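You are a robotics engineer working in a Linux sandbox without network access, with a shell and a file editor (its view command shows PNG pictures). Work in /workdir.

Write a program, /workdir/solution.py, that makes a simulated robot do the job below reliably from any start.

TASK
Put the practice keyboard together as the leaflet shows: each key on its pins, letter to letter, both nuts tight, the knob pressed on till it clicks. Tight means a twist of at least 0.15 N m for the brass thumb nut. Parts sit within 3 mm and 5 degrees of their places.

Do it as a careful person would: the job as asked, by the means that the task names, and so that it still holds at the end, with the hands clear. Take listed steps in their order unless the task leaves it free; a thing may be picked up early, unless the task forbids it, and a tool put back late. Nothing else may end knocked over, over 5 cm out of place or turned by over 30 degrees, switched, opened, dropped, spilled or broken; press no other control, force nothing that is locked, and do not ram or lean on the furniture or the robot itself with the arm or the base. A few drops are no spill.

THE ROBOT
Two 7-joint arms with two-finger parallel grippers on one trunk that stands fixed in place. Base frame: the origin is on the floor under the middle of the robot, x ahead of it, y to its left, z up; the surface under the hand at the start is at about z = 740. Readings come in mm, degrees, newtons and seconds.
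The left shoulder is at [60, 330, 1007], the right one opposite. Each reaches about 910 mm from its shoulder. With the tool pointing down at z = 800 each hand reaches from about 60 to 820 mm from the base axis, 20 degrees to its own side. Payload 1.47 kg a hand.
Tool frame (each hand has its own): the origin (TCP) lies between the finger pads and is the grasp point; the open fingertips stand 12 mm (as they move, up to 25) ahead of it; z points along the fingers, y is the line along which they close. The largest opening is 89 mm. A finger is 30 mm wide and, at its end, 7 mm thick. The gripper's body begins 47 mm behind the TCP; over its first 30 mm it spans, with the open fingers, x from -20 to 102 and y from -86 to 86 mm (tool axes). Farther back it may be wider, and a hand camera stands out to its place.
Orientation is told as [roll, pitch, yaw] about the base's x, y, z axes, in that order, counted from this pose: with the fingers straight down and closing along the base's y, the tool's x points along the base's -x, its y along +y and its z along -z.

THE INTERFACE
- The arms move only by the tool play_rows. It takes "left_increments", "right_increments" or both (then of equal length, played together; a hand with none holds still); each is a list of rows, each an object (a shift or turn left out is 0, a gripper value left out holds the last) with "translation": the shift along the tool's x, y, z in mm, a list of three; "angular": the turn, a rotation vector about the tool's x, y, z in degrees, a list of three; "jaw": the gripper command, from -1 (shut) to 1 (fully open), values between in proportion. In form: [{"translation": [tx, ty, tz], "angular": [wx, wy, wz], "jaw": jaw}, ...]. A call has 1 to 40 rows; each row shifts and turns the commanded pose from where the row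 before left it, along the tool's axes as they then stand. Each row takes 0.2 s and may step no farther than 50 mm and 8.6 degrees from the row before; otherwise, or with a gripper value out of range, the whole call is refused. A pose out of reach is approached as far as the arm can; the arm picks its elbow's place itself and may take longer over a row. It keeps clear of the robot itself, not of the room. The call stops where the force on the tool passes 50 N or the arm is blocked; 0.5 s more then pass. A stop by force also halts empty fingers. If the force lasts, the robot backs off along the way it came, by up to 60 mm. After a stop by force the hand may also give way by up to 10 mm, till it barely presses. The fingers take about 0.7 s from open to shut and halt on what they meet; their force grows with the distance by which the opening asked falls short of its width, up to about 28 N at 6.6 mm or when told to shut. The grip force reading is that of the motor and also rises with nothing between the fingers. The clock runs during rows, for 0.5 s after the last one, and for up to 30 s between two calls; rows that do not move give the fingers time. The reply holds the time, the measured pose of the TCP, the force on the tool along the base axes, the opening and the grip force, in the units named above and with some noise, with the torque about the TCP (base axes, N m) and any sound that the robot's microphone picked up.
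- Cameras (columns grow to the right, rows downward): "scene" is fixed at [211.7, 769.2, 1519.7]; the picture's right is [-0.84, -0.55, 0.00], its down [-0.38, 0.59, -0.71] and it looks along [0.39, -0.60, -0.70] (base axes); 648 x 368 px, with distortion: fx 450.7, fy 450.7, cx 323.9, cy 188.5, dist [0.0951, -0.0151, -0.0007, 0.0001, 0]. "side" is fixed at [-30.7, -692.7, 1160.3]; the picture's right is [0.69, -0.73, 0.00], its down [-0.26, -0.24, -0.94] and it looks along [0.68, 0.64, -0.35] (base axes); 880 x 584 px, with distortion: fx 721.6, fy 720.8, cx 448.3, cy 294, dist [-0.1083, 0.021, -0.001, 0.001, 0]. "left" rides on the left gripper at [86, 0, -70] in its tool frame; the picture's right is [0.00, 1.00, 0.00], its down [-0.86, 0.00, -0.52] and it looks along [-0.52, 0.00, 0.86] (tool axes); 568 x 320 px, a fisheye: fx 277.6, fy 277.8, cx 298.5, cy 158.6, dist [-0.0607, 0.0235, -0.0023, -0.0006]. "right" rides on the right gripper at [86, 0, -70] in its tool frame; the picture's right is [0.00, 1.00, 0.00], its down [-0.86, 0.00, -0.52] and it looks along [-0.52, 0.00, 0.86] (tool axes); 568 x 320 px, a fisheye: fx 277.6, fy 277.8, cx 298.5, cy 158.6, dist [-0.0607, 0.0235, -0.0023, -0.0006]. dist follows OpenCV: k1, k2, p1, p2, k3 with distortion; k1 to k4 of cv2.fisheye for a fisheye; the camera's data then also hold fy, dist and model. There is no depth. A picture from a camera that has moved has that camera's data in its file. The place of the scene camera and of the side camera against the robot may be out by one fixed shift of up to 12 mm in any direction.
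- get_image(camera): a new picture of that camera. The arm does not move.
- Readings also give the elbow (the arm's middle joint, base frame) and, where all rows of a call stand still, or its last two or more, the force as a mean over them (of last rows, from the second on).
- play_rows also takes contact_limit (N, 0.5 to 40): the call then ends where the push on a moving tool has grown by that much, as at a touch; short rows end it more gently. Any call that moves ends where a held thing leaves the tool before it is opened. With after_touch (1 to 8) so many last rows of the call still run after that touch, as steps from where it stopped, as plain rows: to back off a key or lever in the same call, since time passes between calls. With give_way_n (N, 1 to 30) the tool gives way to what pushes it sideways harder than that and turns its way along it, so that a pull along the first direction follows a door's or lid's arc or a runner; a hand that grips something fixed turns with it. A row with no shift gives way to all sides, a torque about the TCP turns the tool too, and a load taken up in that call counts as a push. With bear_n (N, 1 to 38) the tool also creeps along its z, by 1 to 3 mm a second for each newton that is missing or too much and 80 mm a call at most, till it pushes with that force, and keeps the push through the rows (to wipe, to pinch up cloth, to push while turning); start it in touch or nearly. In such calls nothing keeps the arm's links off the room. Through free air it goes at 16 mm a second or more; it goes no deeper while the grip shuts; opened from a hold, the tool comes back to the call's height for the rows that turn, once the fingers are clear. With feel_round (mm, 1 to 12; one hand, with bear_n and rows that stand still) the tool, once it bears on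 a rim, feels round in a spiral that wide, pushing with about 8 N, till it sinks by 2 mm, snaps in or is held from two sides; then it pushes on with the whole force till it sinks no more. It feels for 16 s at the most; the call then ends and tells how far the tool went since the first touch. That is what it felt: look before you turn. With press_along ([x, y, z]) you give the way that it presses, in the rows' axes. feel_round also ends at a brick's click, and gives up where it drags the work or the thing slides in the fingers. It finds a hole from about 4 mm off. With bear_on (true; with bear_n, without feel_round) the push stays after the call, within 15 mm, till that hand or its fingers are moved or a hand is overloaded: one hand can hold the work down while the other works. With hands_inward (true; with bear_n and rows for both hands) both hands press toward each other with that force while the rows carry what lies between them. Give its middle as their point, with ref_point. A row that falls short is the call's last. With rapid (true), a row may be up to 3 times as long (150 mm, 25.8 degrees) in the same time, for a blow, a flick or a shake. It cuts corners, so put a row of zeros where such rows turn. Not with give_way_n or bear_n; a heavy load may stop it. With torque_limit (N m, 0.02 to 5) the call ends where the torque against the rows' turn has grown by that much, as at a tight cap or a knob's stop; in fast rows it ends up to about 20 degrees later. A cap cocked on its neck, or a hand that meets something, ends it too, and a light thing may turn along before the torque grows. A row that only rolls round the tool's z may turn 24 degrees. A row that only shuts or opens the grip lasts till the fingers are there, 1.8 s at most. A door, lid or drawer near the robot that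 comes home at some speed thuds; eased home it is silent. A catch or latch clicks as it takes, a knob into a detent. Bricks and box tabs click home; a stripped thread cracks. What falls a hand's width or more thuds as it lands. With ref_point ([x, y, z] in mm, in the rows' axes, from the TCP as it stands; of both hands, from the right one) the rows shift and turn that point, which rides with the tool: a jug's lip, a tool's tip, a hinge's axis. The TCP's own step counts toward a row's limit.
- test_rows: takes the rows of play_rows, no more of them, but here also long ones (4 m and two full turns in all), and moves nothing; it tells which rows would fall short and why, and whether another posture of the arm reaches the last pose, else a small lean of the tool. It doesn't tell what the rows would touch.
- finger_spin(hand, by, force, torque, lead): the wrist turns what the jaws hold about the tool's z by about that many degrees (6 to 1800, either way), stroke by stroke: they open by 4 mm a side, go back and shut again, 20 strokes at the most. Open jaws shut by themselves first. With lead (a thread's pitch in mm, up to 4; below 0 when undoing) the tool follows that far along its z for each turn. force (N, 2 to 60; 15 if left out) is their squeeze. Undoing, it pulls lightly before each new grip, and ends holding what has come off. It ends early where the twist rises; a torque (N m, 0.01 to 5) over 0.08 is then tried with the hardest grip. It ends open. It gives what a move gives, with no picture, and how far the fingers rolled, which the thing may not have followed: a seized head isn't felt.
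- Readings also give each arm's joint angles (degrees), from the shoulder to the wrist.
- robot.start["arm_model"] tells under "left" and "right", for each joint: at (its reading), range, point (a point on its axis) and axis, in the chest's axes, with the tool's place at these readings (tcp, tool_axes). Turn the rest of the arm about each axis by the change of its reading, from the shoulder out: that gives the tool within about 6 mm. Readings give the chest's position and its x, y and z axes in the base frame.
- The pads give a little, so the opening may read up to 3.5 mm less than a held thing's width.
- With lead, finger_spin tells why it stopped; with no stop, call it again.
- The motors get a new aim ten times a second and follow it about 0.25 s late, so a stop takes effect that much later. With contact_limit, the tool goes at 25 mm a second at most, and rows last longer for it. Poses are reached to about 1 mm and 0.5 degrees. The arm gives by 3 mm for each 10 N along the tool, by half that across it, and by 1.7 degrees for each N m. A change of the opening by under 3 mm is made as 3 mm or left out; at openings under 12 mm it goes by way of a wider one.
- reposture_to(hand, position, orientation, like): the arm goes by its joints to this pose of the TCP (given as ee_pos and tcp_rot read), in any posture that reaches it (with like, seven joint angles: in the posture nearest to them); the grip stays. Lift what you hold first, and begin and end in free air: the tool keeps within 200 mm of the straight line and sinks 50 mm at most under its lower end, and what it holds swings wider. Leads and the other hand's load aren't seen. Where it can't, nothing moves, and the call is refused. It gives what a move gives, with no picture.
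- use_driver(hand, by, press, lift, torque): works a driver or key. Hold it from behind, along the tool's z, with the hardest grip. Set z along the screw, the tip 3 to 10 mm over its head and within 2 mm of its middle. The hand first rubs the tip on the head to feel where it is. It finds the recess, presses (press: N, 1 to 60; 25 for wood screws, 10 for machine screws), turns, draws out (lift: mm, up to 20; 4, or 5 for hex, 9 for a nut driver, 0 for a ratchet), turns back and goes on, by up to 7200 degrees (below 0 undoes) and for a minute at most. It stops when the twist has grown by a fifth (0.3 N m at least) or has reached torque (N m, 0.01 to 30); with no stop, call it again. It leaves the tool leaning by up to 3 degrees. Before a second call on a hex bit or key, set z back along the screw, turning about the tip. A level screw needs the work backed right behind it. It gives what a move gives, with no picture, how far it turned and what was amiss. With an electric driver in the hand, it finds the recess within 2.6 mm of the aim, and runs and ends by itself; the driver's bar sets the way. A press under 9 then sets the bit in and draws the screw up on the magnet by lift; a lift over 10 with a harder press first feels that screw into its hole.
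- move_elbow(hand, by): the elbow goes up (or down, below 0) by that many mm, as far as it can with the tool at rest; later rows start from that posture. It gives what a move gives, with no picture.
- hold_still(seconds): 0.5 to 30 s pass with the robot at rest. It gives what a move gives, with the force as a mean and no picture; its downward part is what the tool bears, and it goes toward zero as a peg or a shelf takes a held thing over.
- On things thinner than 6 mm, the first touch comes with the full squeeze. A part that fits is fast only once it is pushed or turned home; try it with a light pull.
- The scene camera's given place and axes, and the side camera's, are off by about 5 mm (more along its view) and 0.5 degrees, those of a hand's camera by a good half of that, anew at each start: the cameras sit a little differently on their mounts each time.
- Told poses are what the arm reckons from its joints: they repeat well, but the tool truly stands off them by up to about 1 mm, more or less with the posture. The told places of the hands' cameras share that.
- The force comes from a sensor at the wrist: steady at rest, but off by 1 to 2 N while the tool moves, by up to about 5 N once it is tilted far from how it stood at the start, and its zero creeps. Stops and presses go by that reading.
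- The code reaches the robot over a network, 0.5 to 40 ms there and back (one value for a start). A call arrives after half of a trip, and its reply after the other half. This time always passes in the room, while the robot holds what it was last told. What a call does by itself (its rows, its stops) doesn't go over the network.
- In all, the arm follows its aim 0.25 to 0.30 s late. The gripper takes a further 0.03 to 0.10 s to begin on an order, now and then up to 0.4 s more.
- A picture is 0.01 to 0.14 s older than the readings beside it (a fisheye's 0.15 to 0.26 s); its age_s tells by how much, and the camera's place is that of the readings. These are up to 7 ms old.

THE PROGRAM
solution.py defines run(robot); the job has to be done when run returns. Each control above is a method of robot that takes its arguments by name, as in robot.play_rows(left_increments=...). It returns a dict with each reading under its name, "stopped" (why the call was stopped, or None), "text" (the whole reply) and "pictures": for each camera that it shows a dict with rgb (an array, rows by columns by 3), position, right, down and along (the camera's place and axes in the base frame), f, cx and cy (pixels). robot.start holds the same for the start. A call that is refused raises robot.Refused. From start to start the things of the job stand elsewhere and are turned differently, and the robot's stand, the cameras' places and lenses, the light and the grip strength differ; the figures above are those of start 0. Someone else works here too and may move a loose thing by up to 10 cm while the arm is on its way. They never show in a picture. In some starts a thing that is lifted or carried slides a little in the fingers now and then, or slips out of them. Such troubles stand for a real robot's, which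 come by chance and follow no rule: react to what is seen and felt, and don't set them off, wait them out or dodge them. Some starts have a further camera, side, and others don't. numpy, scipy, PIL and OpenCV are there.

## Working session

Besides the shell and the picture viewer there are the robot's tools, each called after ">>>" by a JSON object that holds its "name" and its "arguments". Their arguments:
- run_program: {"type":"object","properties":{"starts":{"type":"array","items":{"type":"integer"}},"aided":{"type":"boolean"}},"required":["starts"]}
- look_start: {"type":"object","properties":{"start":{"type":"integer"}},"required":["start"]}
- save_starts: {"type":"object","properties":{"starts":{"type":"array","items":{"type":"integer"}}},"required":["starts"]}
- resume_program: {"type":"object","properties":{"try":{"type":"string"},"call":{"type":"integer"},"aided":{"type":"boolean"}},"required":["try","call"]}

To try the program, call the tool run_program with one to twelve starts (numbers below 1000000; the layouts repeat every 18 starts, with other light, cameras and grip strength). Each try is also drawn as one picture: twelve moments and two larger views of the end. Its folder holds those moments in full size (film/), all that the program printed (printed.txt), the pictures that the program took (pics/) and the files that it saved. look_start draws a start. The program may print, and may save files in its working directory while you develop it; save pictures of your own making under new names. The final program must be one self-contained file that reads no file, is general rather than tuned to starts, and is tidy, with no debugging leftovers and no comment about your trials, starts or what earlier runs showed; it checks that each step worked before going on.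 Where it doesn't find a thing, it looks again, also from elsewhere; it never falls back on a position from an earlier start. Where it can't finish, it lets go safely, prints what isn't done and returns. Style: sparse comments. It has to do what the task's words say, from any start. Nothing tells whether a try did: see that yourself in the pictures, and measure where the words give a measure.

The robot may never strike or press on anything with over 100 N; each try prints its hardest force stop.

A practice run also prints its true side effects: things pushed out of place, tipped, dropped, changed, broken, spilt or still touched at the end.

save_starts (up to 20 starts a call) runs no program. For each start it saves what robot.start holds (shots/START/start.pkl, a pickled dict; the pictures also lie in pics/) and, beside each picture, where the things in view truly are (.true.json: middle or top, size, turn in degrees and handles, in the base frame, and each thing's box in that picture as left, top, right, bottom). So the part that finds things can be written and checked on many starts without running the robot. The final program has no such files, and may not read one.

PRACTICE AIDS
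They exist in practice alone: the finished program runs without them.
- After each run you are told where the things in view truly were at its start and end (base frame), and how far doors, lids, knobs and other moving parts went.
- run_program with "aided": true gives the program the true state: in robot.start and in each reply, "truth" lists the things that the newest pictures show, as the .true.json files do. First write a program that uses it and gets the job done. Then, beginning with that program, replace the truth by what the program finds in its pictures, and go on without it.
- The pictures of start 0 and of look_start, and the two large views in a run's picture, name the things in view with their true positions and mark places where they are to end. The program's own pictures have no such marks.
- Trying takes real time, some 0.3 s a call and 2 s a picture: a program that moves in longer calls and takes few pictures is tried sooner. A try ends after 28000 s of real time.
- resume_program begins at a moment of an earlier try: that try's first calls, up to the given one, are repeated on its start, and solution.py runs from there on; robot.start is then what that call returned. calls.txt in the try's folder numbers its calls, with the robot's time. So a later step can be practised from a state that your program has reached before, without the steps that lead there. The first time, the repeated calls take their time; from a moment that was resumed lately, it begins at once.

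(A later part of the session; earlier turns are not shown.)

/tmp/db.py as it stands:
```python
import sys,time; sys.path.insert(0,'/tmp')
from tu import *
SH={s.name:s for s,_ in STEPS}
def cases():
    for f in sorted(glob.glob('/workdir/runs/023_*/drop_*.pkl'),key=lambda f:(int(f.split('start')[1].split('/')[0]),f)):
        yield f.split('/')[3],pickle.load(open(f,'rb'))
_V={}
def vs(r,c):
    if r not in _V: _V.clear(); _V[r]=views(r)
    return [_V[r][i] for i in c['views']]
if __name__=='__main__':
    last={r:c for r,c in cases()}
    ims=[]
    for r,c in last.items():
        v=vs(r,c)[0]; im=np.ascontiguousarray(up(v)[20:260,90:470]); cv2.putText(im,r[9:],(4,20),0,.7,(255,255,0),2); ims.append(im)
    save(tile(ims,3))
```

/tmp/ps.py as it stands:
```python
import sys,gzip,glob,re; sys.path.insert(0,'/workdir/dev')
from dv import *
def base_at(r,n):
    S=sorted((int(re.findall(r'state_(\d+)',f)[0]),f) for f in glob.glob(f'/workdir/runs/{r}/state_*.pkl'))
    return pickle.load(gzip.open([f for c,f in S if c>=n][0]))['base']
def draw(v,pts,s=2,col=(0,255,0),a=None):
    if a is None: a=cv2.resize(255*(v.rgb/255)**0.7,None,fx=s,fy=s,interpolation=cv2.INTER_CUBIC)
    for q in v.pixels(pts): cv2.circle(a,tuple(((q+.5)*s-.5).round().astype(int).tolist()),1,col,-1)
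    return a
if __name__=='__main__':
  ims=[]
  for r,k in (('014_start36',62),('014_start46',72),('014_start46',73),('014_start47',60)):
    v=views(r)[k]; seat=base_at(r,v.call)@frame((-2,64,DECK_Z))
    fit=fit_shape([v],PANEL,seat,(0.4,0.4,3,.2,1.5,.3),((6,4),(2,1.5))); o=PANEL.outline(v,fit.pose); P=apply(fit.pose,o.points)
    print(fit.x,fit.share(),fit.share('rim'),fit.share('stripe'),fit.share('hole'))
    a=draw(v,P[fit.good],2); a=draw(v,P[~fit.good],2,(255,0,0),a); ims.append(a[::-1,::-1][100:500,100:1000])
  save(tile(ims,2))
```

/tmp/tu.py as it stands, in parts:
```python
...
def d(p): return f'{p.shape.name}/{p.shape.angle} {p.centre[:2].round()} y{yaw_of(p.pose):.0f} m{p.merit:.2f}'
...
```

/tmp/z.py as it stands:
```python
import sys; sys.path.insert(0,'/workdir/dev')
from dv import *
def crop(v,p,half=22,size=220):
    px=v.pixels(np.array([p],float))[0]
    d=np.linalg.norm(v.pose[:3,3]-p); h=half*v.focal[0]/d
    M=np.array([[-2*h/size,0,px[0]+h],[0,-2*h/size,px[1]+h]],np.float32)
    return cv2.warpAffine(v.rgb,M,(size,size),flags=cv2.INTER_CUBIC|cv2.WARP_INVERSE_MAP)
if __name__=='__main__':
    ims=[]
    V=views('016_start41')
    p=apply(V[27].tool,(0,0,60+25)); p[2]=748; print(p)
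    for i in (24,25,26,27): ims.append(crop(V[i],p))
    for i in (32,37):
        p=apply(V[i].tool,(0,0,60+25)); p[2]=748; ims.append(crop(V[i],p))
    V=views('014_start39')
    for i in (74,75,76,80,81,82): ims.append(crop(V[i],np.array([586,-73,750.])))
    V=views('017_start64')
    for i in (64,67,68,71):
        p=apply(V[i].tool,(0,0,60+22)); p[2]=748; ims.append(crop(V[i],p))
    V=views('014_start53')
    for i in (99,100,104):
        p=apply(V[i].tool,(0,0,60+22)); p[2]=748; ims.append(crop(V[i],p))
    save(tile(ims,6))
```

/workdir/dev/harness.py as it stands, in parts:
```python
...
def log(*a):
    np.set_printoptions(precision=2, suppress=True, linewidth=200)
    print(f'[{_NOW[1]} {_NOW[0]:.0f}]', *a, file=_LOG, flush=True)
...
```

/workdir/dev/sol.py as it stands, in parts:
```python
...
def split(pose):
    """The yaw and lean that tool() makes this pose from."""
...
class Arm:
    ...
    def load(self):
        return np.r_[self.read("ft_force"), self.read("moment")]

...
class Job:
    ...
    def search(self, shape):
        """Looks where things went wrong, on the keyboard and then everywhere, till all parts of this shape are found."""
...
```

```bash
cd /workdir/dev; cat p3_parts.py | sed -n 150,484p; cat harness.py
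```

```text
def fit_shape(views, shape, pose, spread, reaches):
    """Like fit_pose, but turning about the part's middle and with its rim as each view sees it."""
    middle = frame(shape.middle)
    place = lambda x: nudged(pose @ middle, x) @ inverse(middle)
    spread = np.r_[spread, [0.5] * 2 * (len(views) - 1)]
    layout = lambda x: [(shifted(view.pose, (*x[4 + 2 * i:6 + 2 * i], 0)) if i else view.pose, place(x))
                        for i, view in enumerate(views)]
    fit = None
    for stage in reaches:
        now = pose if fit is None else place(fit.x)
        fit = Fit([(view, shape.outline(view, now)) for view in views], layout, spread, stage, fit and fit.x)
    fit.pose = place(fit.x)
    return fit


# ---------------------------------------------------------------- finding parts on the table

PALE, DARK, GOLD, BLUE = range(4)
UNSEEN = 9.0


def ramp(values, low, high):
    return np.clip((values - low) / (high - low), 0, 1)


def classify(view):
    """For each pixel, how pale, dark, golden, blue or wooden it is, judged against the table top."""
    if not hasattr(view, "classes"):
        soft = cv2.GaussianBlur(view.rgb, (0, 0), 0.8)
        warmth = np.log((soft[..., 0] + 12) / (soft[..., 2] + 12))
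        light = (soft @ BRIGHT).astype(np.float32)
        likely = (view.clear(6) > 0) & (warmth > 0.2) & (warmth < 1.1) & (soft[..., 1] > 0.65 * soft[..., 0]) & (light > 60)
        usual = np.median(warmth[likely]) if likely.sum() > 2000 else 0.55
        weight = (likely & (np.abs(warmth - usual) < 0.25)).astype(np.float32) + 1e-5
        spread = lambda image: cv2.blur(cv2.blur(image, (31, 31)), (31, 31))
        shine = light / np.maximum(spread(light * weight) / spread(weight), 50)
        grey = ramp(warmth, 0.7 * usual, 0.35 * usual)
        blue = ramp(warmth, -0.35, -0.6) * ramp(soft[..., 2] - soft[..., 0], 12, 22)
        dark = np.maximum(ramp(shine, 0.55, 0.4), grey * ramp(shine, 0.75, 0.6)) * (1 - blue)
        gold = ramp(warmth, usual + 0.35, usual + 0.7) * (1 - dark) * (soft[..., 1] > 0.55 * soft[..., 0])
        pale = grey * ramp(shine, 0.65, 0.85) * (1 - blue)
        wood = np.clip(1 - pale - dark - gold - blue, 0, 1) * (soft[..., 1] > 0.6 * soft[..., 0])
        view.classes = np.dstack([pale, dark, gold, blue]).astype(np.float32), wood.astype(np.float32)
        view.cold = ramp(warmth, 0.8 * usual, 0.4 * usual).astype(np.float32)
        view.warm = ramp(warmth, usual + 0.15, usual + 0.45) * (soft[..., 1] > 0.55 * soft[..., 0])
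    return view.classes


def sharpness(view, points):
    """How well a view shows the table at these points."""
    ray = view.pose[:3, 3] - points
    distance = np.linalg.norm(ray, axis=-1)
    return (view.focal[0] / distance) ** 2 * np.maximum(ray[..., 2] / distance, 0) ** 3


class Chart:
    """What several views together show on the table, seen from above."""
    corner, step, size = np.array([160.0, -620.0]), 2.0, (440, 730)

    def __init__(self, views, level=0.0):
        x, y = np.mgrid[:self.size[0], :self.size[1]] * self.step + self.corner[:, None, None]
        self.points = points = np.stack([x, y, np.full(x.shape, TABLE + level + 14)], -1)
        total, self.cover, self.bare = 0, 0, False
        for view in views:
            pixels, ground, clear = view.pixels(points), view.pixels(points - 14 * UP), view.clear(4)
            sharp = sharpness(view, points).astype(np.float32)
            weight = sharp * view.sample(pixels, clear, cv2.INTER_NEAREST)
            kinds, wood = classify(view)
            total = total + weight[..., None] * view.sample(pixels, kinds)
            self.cover = self.cover + weight
            self.bare = self.bare | (view.sample(ground, wood * clear) > 0.6) & (sharp > 0.01)
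        self.classes = total / (self.cover[..., None] + 1e-3)

    def clear_off(self, parts):
        for part in parts:
            covered = part.distance(self.points) < 3
            self.classes[covered], self.bare = 0, self.bare | covered

    @classmethod
    def cells(cls, points):
        return (np.asarray(points)[..., :2] - cls.corner) / cls.step

    @classmethod
    def index(cls, points):
        cells = np.round(cls.cells(points)).astype(np.int32)
        return tuple(np.clip(cells[..., i], 0, cls.size[i] - 1) for i in (0, 1))

    def bars(self, kind, length, width, rim, least):
        """Places where a bar of this kind stands out from what lies round it: (score, x, y, direction)."""
        image = np.ascontiguousarray(self.classes[..., kind])
        half = int((length / 2 + rim) / self.step) + 2
        row, column = np.mgrid[-half:half + 1, -half:half + 1] * self.step
        best, heading = np.full(image.shape, -1.0, np.float32), np.zeros(image.shape)
        for angle in np.arange(0, 180, 450 / length) if length > width else [0]:
            c, s = math.cos(math.radians(angle)), math.sin(math.radians(angle))
            along, across = np.abs(row * c + column * s), np.abs(column * c - row * s)
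            inside = ramp(along - length / 2, 1, -1) * ramp(across - width / 2, 1, -1)
            beside = (along < length / 2) * (np.abs(across - width / 2 - rim) < 3)
            beyond = (across < width / 2) * (np.abs(along - length / 2 - rim / 2) < 3)
            kernel = inside / inside.sum() - 0.7 * beside / beside.sum() - 0.3 * beyond / beyond.sum()
            score = cv2.filter2D(image, -1, kernel.astype(np.float32), borderType=cv2.BORDER_CONSTANT)
            heading[score > best] = angle
            best = np.maximum(best, score)
        on_table = cv2.blur(self.bare.astype(np.float32), (half + 15,) * 2) > 0.25
        rows, columns = np.nonzero(on_table & (best > least) & (best >= cv2.dilate(best, np.ones((11, 11), np.uint8))))
        return sorted(((best[r, c], *(self.corner + self.step * np.array([r, c])), heading[r, c]) for r, c in zip(rows, columns)), reverse=True)


def best_views(views, pose, shape, count=3, least=0.02):
    """The views that show most of a part most sharply."""
    points = apply(pose, shape.edges.points[::5])
    merits = []
    for view in views:
        shown = view.sample(view.pixels(points), view.clear(), cv2.INTER_NEAREST).mean()
        merits.append(shown ** 2 * sharpness(view, points).mean() * (shown > 0.4))
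    return [views[i] for i in np.argsort(merits)[::-1][:count] if merits[i] > max(least, 0.12 * max(merits))]


def circle(centre, radius, count=16):
    return Outline().ring(centre, radius, BRIGHT, count=count).points


def carry(poses, points):
    """The points as each of a stack of poses carries them."""
    return np.einsum("nij,pj->npi", poses[:, :3, :3], points) + poses[:, None, :3, 3]


def hue_of(colours):
    level = np.log(np.asarray(colours, float) + 25)
    return level - level.mean(-1, keepdims=True)


def dot_gaps(views, poses):
    """For a white key at each pose: how far the colour where its dot would be lies from each note's."""
    spots = np.vstack([circle((0, KEY_DOT_Y, KEY_TOP), 6.3, 12), circle((0, -39, KEY_TOP), 6, 6)])
    hues, gaps = hue_of(DOT_COLOURS), np.full((len(poses), 8), np.nan)
    for view in views:
        pixels = view.pixels(carry(poses, spots))
        shown = (view.sample(pixels, view.clear(), cv2.INTER_NEAREST) > 0).mean(1) > 0.9
        shown &= sharpness(view, carry(poses, spots[:1])[:, 0]) > 0.06
        seen = hue_of(view.sample(pixels))
        white = seen[:, 12:].mean(1, keepdims=True)
        seen = seen[:, :12] - white
        strength = np.clip(seen.mean(1) @ hues.T / (hues ** 2).sum(1), 0.4, 1.4)
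        apart = np.linalg.norm(seen[:, :, None] - strength[:, None, :, None] * hues, axis=-1).mean(1)
        gap = apart / (strength * np.linalg.norm(hues, axis=1)) + 2 * np.maximum(np.linalg.norm(white, axis=-1) - 0.15, 0)
        gaps = np.fmin(gaps, np.where(shown[:, None], gap, np.nan))
    return np.nan_to_num(gaps, nan=UNSEEN)


def hole_contrast(view, pose):
    """How much darker or warmer than its top a black key is where its hole should be."""
    line = box((-0.7, 0.7), REAR_PIN_Y + np.array([-1.5, 0, 1.5, -8, -6.5, 6.5, 8]), (KEY_TOP,))
    colours = np.log(view.sample(view.pixels(apply(pose, line))).reshape(2, 7, 3).mean(0) + 8)
    gaps = np.array([colours[around].mean(0) - colours[:3] for around in ([3, 4], [5, 6])])
    return np.maximum((gaps @ BRIGHT).min(0), (gaps @ -REDDER).min(0)).max()


def cold_top(view, pose):
    """How much colder in colour the top of a black key is than what shows beside and beyond it."""
    classify(view)
    cold = lambda points: view.sample(view.pixels(apply(pose, points)), view.cold).mean()
    top = np.vstack([box((-3.5, 0, 3.5), np.linspace(-17, 35, 8), (27,)), box((-4, 4), (52, 58, 70), (KEY_TOP,))])
    ends = lambda out: np.vstack([box((-3, 0, 3), (-20.5 - out,), (27,)), box((-3, 0, 3), (75.6 + out,), (KEY_TOP,))])
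    return (cold(top) - min(cold(top + (side, 0, 0)) for side in (-12, 12)) + cold(ends(-1.8)) - cold(ends(1.8))) / 2


def face_doubt(view, pose, shape):
    """How far the end of a nut or knob that a view shows belies its pose: the lower one has a hole, the upper none."""
    pose, shape = pose @ shape.roll, shape.upright
    eye = apply(inverse(pose), view.pose[:3, 3]) - shape.middle
    facing = eye[2] / np.linalg.norm(eye)
    end = (0, 0, shape.high[2] if facing > 0 else 0.4)
    middle, rim = (np.log(view.sample(view.pixels(apply(pose, circle(end, radius)))) @ BRIGHT + 8) for radius in (1.5, 6))
    hole = ramp(np.percentile(rim, 35) - middle.mean(), 0.08, 0.25)
    return ramp(abs(facing), 0.15, 0.3) * (hole if facing > 0 else 1 - hole)


ROUGH, TILTED, ROUGH_REACH = (5, 6, 0.3, 0.01, 0.01, 3), (5, 6, 3, 3, 1, 3), ((5, 4), (3, 2, 1.5))


def merit_of(part):
    return part.merit


def count_of(shape, parts):
    return sum(part.shape.upright is shape for part in parts)


def lying(shape, x, y, yaw):
    return flat(x, y, TABLE, yaw) @ frame(-shape.middle * (1, 1, 0))


def rated(views, shape, pose, reaches=ROUGH_REACH, known=False, spread=ROUGH):
    """The part as fitted to the views that show it best, with a merit; a known one need not show its dot or hole."""
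    near = best_views(views, pose, shape)
    if not near:
        return Part(shape, pose, 0.0)
    fit = fit_shape(near, shape, pose, spread, reaches)
    merit = np.mean((fit.strong / (1 + (fit.miss / 0.9) ** 4))[fit.seen]) if fit.seen.any() else 0.0
    if shape in WHITE_KEYS:
        gap = dot_gaps(views, fit.pose[None])[0, WHITE_KEYS.index(shape)]
        merit -= 0.1 if known and gap == UNSEEN else 0.6 * np.clip(gap - 0.3, 0, 1)
    if shape is BLACK_KEY:
        merit += np.mean([0.25 * ramp(hole_contrast(view, fit.pose), 0.1, 0.5) + 0.25 * ramp(cold_top(view, fit.pose), 0.1, 0.9)
                          for view in near]) - 0.25
    if is_round(shape) and not (known and shape.angle):
        merit -= 0.4 * np.mean([face_doubt(view, fit.pose, shape) for view in near])
    return Part(shape, fit.pose, merit)


def refound(view, shape, pose, turnable=True):
    """The part in a close view, wherever near this pose it lies."""
    if is_round(shape):
        rounds = [[(x, y, 0) for x, y in ((0, 0), (5, 0), (-5, 0), (0, 5), (0, -5))]]
    else:
        rounds = [[(0, along, 0) for along in (0, 6, -6, 13, -13)], list(itertools.product((-6, 0, 6), (-7, 7), (-7, 0, 7)))]
    middle, best = frame(shape.middle), Part(shape, pose, 0.0)
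    for starts in rounds:
        if best.merit < 0.75:
            starts = [flat(*((along, side) if shape is PANEL else (side, along)), 0, yaw) for side, along, yaw in starts]
            best = max([best] + [rated([view], shape, pose @ middle @ start @ inverse(middle), ((8, 5), (3, 2, 1.5)), True)
                                 for start in starts], key=merit_of)
    if shape is BLACK_KEY and turnable and best.merit < 0.7:
        other = refound(view, shape, lying(shape, *best.centre[:2], yaw_of(best.pose) + 180), False)
        return other if other.merit > best.merit + 0.15 else best
    return best


def polished(views, part):
    """The best match near a first one that may have caught on a shadow."""
    for _ in range(2):
        if part.merit < 0.8:
            x, y = part.centre[:2]
            poses = [lying(part.shape, x, y, yaw_of(part.pose) + yaw) @ frame((side, along, 0))
                     for yaw in (-5, 5, 175, 185) for side in (-3, 3) for along in (-4, 4)]
            part = max([part] + [rated(views, part.shape, pose) for pose in poses], key=merit_of)
    return part


def propped(views, part):
    """A better match for a key, if there is one, with either end or both resting on other parts."""
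    if part.merit > 0.75 or len(best_views(views, part.pose, part.shape)) < 2:
        return part
    middle, slope = frame(part.shape.middle), math.degrees(KEY_TOP / np.ptp(part.shape.corners[:, 1]))
    poses = [part.pose @ middle @ frame((0, 0, lift), turn([tilt, 0, yaw])) @ inverse(middle)
             for lift, tilt in ((8, slope), (8, -slope), (16, 0)) for yaw in (0, 180)]
    best = max((rated(views, part.shape, pose, spread=TILTED) for pose in poses), key=merit_of)
    best.merit -= 0.08
    return max(part, best, key=merit_of) if apply(best.pose, part.shape.corners)[:, 2].min() > TABLE - 3 else part


def best_way(views, ways, x, y, yaw):
    """The best match here among the ways in which a part may lie."""
    found = []
    for way in ways:
        if is_round(way):
            x, y = rated(views, way, lying(way, x, y, yaw)).centre[:2]
            found += [rated(views, way, lying(way, x, y, yaw + more)) for more in range(0, 360, 360 if spins(way) else 15)]
        else:
            part = polished(views, rated(views, way, lying(way, x, y, yaw)))
            found.append(part if way is PANEL else propped(views, part))
    log('ways', *[f'{w.name[:2]}{w.angle}:{max(p.merit for p in found if p.shape is w):.2f}' for w in ways])  #dev
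    return max(found, key=merit_of)


def white_key_at(views, x, y, heading):
    found = []
    for yaw in (heading - 90, heading + 90):
        pose = lying(WHITE_KEYS[1], x, y, yaw)
        tries = np.array([pose @ frame((dx, dy, 0)) for dx in range(-8, 9, 2) for dy in range(-20, 21, 2)])
        gaps = dot_gaps(views, tries)
        for index in np.argsort(gaps.min(0))[:3]:
            if gaps[:, index].min() < 0.6:
                found.append(rated(views, WHITE_KEYS[index], tries[gaps[:, index].argmin()]))
    return found


def guess_parts(views, chart, wanted):
    guesses = []
    if wanted & set(WHITE_KEYS):
        for _, x, y, heading in chart.bars(PALE, 150, 13, 15, 0.35)[:24]:
            guesses += white_key_at(views, x, y, heading)
    if BLACK_KEY in wanted:
        for score, x, y, heading in chart.bars(DARK, 98, 10, 16, 0.3)[:12]:
            best = max((rated(views, BLACK_KEY, lying(BLACK_KEY, x, y, heading + way) @ frame((0, along, 0)))
                        for way in (-90, 90) for along in (-6, 6)), key=merit_of)
            guesses.append(polished(views, best) if score > 0.6 else best)
    if wanted & {NUT, KNOB}:
        for _, x, y, _ in chart.bars(GOLD, 18, 18, 14, 0.25)[:8]:
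            guesses += [rated(views, shape, lying(shape, x, y, 0)) for shape in (NUT, KNOB)]
            guesses[-1].merit += 0.05  # From afar the knob passes for a nut more readily than a nut for the knob.
    if PANEL in wanted:
        for _, x, y, heading in chart.bars(BLUE, 296, 46, 8, 0.35)[:3]:
            guesses.append(rated(views, PANEL, lying(PANEL, x, y, heading)))
    return [part for part in guesses if in_the_open(chart, part)]


def ways_of(shape):
    return [shape, *TUMBLED.get(shape, ())]


def guess_tumbled(views, chart, shape):
    bar = (GOLD, 18, 18, 14) if is_round(shape) else (DARK, 98, 18, 16) if shape is BLACK_KEY else (PALE, 150, 15, 15)
    guesses = [best_way(views, ways_of(shape), x, y, heading + 90) for _, x, y, heading in chart.bars(*bar, 0.25)[:5]]
    return [part for part in guesses if in_the_open(chart, part)]


def in_the_open(chart, part):
    low, high = part.shape.low - 16, part.shape.high + 16
    around = Outline().loop([low[:2], (high[0], low[1]), high[:2], (low[0], high[1])], 0, BRIGHT).points
    return chart.bare[chart.index(apply(part.pose, around))].mean() > (0.3 if part.merit > 0.75 else 0.55)


def still_there(views, part):
    """Brings a known part's pose up to date, if the views show its place well."""
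    if not best_views(views, part.pose, part.shape, least=0.25):
        return True
    seen = rated(views, part.shape, part.pose, known=True)
    if seen.merit > 0.6:
        part.pose = seen.pose
    return seen.merit > 0.35


def choose_parts(guesses, stock, taken):
    """The best of the guesses, so many of each shape, no two in one place and none where it is taken."""
    parts = []
    for part in sorted(guesses, key=merit_of, reverse=True):
        shape = part.shape
        inside = apply(part.pose, shape.middle + np.linspace(-0.4, 0.4, 9)[:, None] * (shape.high - shape.low) * (0, 1, 0))
        if (part.merit > (0.4 if is_round(shape) else 0.5) and count_of(shape.upright, parts) < stock.get(shape.upright, 0)
                and all((other.distance(inside) > 0).mean() > 0.6 for other in parts + taken)):
            parts.append(part)
    return parts


# ---------------------------------------------------------------- development harness
import pickle as _pk, time as _tm
_LOG = open('log.txt', 'w')
_VIEWS = []
_NOW = [0.0, 0]
def log(*a):
    np.set_printoptions(precision=2, suppress=True, linewidth=200)
    print(f'[{_NOW[1]} {_NOW[0]:.0f}]', *a, file=_LOG, flush=True)
class _Spy:
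    def __init__(s, r):
        s._r = r; s.start = r.start; s.Refused = r.Refused; s._calls = open('mycalls.txt', 'w')
    def __getattr__(s, name):
        f = getattr(s._r, name)
        def call(**k):
            r = f(**k)
            _NOW[1] += 1; _NOW[0] = r.get('time', _NOW[0])
            h = k.get('hand') or ('left' if 'left_increments' in k else 'right' if 'right_increments' in k else None)
            opts = {a: (len(b) if a.endswith('increments') else b) for a, b in k.items()}
            extra = ' | '.join(l for l in r['text'].split('\n') if not l.startswith(('time', 'left_', 'right_', 'chest', 'left joints', 'right joints')))
            rd = ' '.join(str(r.get(h + '_' + q)) for q in ('ee_pos', 'tcp_rot', 'ft_force', 'moment', 'gripper_width', 'finger_force', 'joint angles', 'elbow')) if h and name != 'test_rows' else ''
            print(_NOW[1], _NOW[0], name, opts, rd, extra, file=s._calls, flush=True)
            return r
        return call
def dump(v, name='survey.pkl'):
    d = dict(vars(v)); d['rgb'] = cv2.imencode('.png', v.rgb.astype(np.uint8))[1]; d['call'] = _NOW[1]
    d = {k: x for k, x in d.items() if k not in ('masks', 'classes', 'cold')}
    with open(name, 'ab') as f: _pk.dump(d, f)
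_look = Arm.look
def _look2(self):
    v = _look(self)
    dump(v, 'views.pkl')
    _VIEWS.append(1); v.number = len(_VIEWS) - 1
    log('view', v.number, self.name)
    return v
Arm.look = _look2
SHAPES = {s.name: s for s in WHITE_KEYS + [BLACK_KEY, PANEL, NUT, KNOB, BASE]}
RESUME = None
LIMIT, SKIP = 1e9, ()
def skipped(job, shape): return shape.name in SKIP
def checkpoint(job):
    part = lambda p: {k: (v.name if k == 'shape' else v) for k, v in vars(p).items() if k != 'views'}
    d = {k: v for k, v in vars(job).items() if k not in ('arms', 'loose', 'fitted', 'views', 'arm', 'held')}
    d['which'] = job.arms.index(job.arm)
    d['parts'] = [[part(p) for p in l] for l in (job.loose, job.fitted, [job.held] if job.held else [])]
    d['armstate'] = [{k: v for k, v in vars(a).items() if k not in ('robot', 'reply')} for a in job.arms]
    import gzip
    _pk.dump(d, gzip.open(f'state_{_NOW[1]}.pkl', 'wb')); log('checkpoint', _NOW[1])
def restore(job):
    if not RESUME: return False
    import gzip
    d = _pk.load(gzip.open(f'/workdir/runs/{RESUME[0]}/state_{RESUME[1]}.pkl', 'rb')); _NOW[1] = RESUME[1]
    for a, st in zip(job.arms, d.pop('armstate')): vars(a).update(st)
    held = []
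    for l, ps in zip((job.loose, job.fitted, held), d.pop('parts')):
        for st in ps:
            p = Part(SHAPES[st.pop('shape')], st['pose']); vars(p).update(st); l.append(p)
    job.arm = job.arms[d.pop('which')]; job.held = held[0] if held else None
    vars(job).update(d)
    return True
_run = run
def run(robot):
    t = _tm.time()
    try:
        _run(_Spy(robot))
    finally:
        log('real', _tm.time() - t, 'cpu', _tm.process_time())
```

```bash
cd /workdir/dev; cat > /tmp/rm.py <<'E'
import sys,glob,gzip,pickle,re,numpy as np
import cv2
rows=[]
for f in sorted(glob.glob('/workdir/runs/02[0-4]_*/log.txt')):
    run=f[:-8]
    st=sorted(glob.glob(run+'/state_*.pkl'),key=lambda s:int(s.split('_')[-1][:-4]))
    if not st: continue
    room=pickle.load(gzip.open(st[0],'rb'))['room']
    for l in open(f):
        if 'inspect' in l:
            m=re.search(r'(\d) ([\d.]+) \[\s*([-\d.]+)\s+([-\d.]+)\s+([-\d.]+)\s*\]',l)
            x,y=float(m[3]),float(m[4])
            r=room[min(439,max(0,int(round((x-160)/2)))),min(729,int(round((y+620)/2)))]
            rows.append((r,float(m[2]),run[14:],x,y,l.split('inspect')[1][:24]))
for r in sorted(rows)[:32]: print('%.0f %.2f %s %.0f %.0f %s'%r)
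E
python3 /tmp/rm.py
```

```text
-23 0.41 024_start1 874 708  black key 90 -> -90 2 0
-10 0.52 024_start4 810 -119  black key -90 -> 90 2 0
-8 0.41 024_start5 812 -21  G 180 -> -90 2 0.41 [81
-8 0.99 020_start7 264 125  black key 0 -> 0 0 0.99
-6 0.45 024_start3 822 -24  high C 90 -> 90 2 0.45 
-6 0.46 024_start3 823 -25  high C -90 -> 90 2 0.46
-5 0.62 024_start1 177 613  black key 180 -> 180 2 
-5 0.63 024_start1 177 615  black key 180 -> 180 2 
-5 0.63 024_start1 177 613  black key 180 -> 180 2 
-4 0.38 023_start9 805 -29  G 180 -> -90 2 0.38 [80
-4 0.50 020_start11 821 36  E 90 -> 90 0 0.5 [820.7
-4 0.51 020_start11 821 36  E 90 -> 90 0 0.51 [820.
-4 0.63 024_start1 177 610  black key 180 -> 180 2 
20 0.60 020_start6 680 -415  D 90 -> 90 0 0.6 [ 679.
32 0.77 020_start6 635 -402  F 180 -> 180 0 0.77 [ 6
48 0.78 020_start7 532 -439  nut 90 -> 90 0 0.78 [ 5
48 0.79 020_start7 533 -441  nut 0 -> 0 0 0.79 [ 533
61 0.96 020_start1 644 -372  black key 0 -> 180 1 0.
89 0.95 021_start110 738 -126  F 0 -> 0 2 0.95 [ 737.9
97 0.99 021_start105 810 -336  F 0 -> 0 2 0.99 [ 809.7
102 0.90 020_start4 675 -329  nut 180 -> 180 3 0.9 [ 
105 0.96 023_start8 722 -135  F 0 -> 0 3 0.96 [ 722.4
107 0.92 020_start2 813 469  low C 0 -> 0 3 0.92 [81
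109 0.72 020_start7 697 -144  black key -90 -> -90 3 
109 0.73 020_start11 719 394  knob 0 -> 90 3 0.73 [71
109 0.79 020_start11 719 394  knob 0 -> 90 3 0.79 [71
111 0.73 020_start11 719 394  knob 0 -> 90 3 0.73 [71
111 0.77 020_start11 719 394  knob 0 -> 90 3 0.77 [71
111 0.77 020_start11 719 394  knob 0 -> 90 3 0.77 [71
111 0.83 020_start11 719 394  knob 0 -> 90 3 0.83 [71
113 0.83 020_start4 769 -318  D 90 -> 90 3 0.83 [ 769
118 0.98 021_start103 824 -275  D 0 -> 0 3 0.98 [ 823.5
```

```bash
cd /workdir/dev; cat > /tmp/pn.py <<'E'
import sys,glob,gzip,pickle,re,numpy as np
seen={}
for run in sorted(glob.glob('/workdir/runs/0[12]*_start*')):
    st=sorted(glob.glob(run+'/state_*.pkl'),key=lambda s:int(s.split('_')[-1][:-4]))
    if not st: continue
    try: d=pickle.load(gzip.open(st[0],'rb'))
    except Exception: continue
    n=int(run.split('start')[1])
    for p in d['parts'][0]:
        if p['shape']=='top panel':
            L=np.linalg.inv(d['base'])@p['pose']; seen[n%18]=(n,L[:2,3].round(),round(np.degrees(np.arctan2(L[1,0],L[0,0]))))
for k in sorted(seen): print(k,seen[k])
E
python3 /tmp/pn.py; cat /tmp/st4.py; cat /tmp/tu.py
```

```text
0 (0, array([ -6., 176.]), -174)
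1 (1, array([ 21., 149.]), -178)
2 (2, array([-55., 146.]), -177)
3 (3, array([-24., 167.]), -172)
4 (4, array([ -0., 153.]), -173)
5 (5, array([  2., 138.]), 179)
6 (6, array([  8., 146.]), 179)
7 (7, array([  5., 160.]), -178)
8 (8, array([ 30., 172.]), 177)
9 (9, array([-32., 142.]), 178)
10 (10, array([-14., 163.]), 170)
11 (11, array([ 12., 160.]), 175)
12 (102, array([ 12., 144.]), -177)
13 (103, array([-16., 148.]), 179)
14 (104, array([ 34., 158.]), -175)
15 (105, array([-11., 157.]), -170)
16 (106, array([  6., 170.]), -175)
17 (107, array([-21., 170.]), -177)
import sys; sys.path.insert(0,'/tmp')
from db import *
import sol
sol.log=lambda *a:None
np.set_printoptions(precision=1,suppress=True,linewidth=200)
prev={}
for n,(r,c) in enumerate(cases()):
    if int(r[9:])%2!=int(sys.argv[1]): continue
    V=vs(r,c); t=time.time(); K=[Part(SH[k],c['base']@frame(p)) for k,p in c['fitted']]+[Part(SH[k],p) for k,p in c['loose']]+prev.get(r,[])
    p=find_stray(V,SH[c['name']],c['base'],K); t=time.time()-t
    neg=find_stray(V,SH[c['name']],c['base'],K+[p]) if p.shape is not PANEL else p
    if p.merit>.2: prev.setdefault(r,[]).append(p)
    T=[x for x in c['truth'] or [] if x['name'].lower().replace('note ','').replace(' piano key','').replace('brass thumb ','')==c['name'].lower().replace(' key','')]
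    T=min(T,key=lambda x:math.dist(x['centre'],p.centre),default=None)
    print(n,r[9:],c['name'],p.shape.angle,f'{p.merit:.2f} neg {neg.merit:.2f}',apply(inverse(c['base']),neg.centre),apply(inverse(c['base']),p.centre),'|',T and (apply(inverse(p.pose),T['centre'])-p.shape.middle,T['tilt']),round(t,1),flush=True)
import sys,time; sys.path.insert(0,'/tmp')
from ps import *
from z import crop
def d(p): return f'{p.shape.name}/{p.shape.angle} {p.centre[:2].round()} y{yaw_of(p.pose):.0f} m{p.merit:.2f}'
def overlay(v,p,half):
    size=280; c=p.centre; px=v.pixels(np.array([c],float))[0]; h=half*v.focal[0]/np.linalg.norm(v.pose[:3,3]-c)
    a=np.ascontiguousarray(crop(v,c,half,size))
    for q in v.pixels(apply(p.pose,p.shape.outline(v,p.pose).points)):
        cv2.circle(a,tuple(np.round((px+h-q)*size/2/h).astype(int).tolist()),1,(0,255,0),-1)
    return a
if __name__=='__main__':
  for s in (WHITE_KEYS[6],WHITE_KEYS[1],BLACK_KEY,PANEL,NUT,KNOB):
    for w in TUMBLED[s]: print(s.name,w.angle,w.low.round(1),w.high.round(1),turn_of(w.roll[:3,:3]),fitting_hold(w)[0][:3,3],round(fitting_hold(w)[1],1),[round(offering_pose(w,k)[2,2],1) for k in(1,-1)])
  ims=[]
  for r,ks,shape in (('017_start63',(52,53,54),WHITE_KEYS[6]),('017_start68',(26,27,28),BLACK_KEY),('016_start41',(24,25,26),NUT),('014_start39',(74,75,76),NUT)):
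    V=[views(r)[k] for k in ks]; t=time.time(); ch=Chart(V); base=Part(BASE,base_at(r,V[0].call)); ch.clear_off(base)
    STOCK={s:len(p) for s,p in STEPS}; parts=choose_parts(find_parts(V,ch,STOCK,[]),STOCK,base)
    print(r,[d(p) for p in parts if p.shape is shape])
    for p in parts:
        if p.merit>.55: ch.clear_off(p)
    G=guess_tumbled(V,ch,shape); print('  ',[d(p) for p in G],round(time.time()-t,1))
    if G:
        p=max(G,key=merit_of); print('  ',[d(polished(V,rated(V,w,lying(w,*p.centre[:2],yaw_of(p.pose))))) for w in TUMBLED[shape]])
        ims+=[overlay(v,p,22 if is_round(shape) else 90) for v in V]
  save(tile(ims,6))
```

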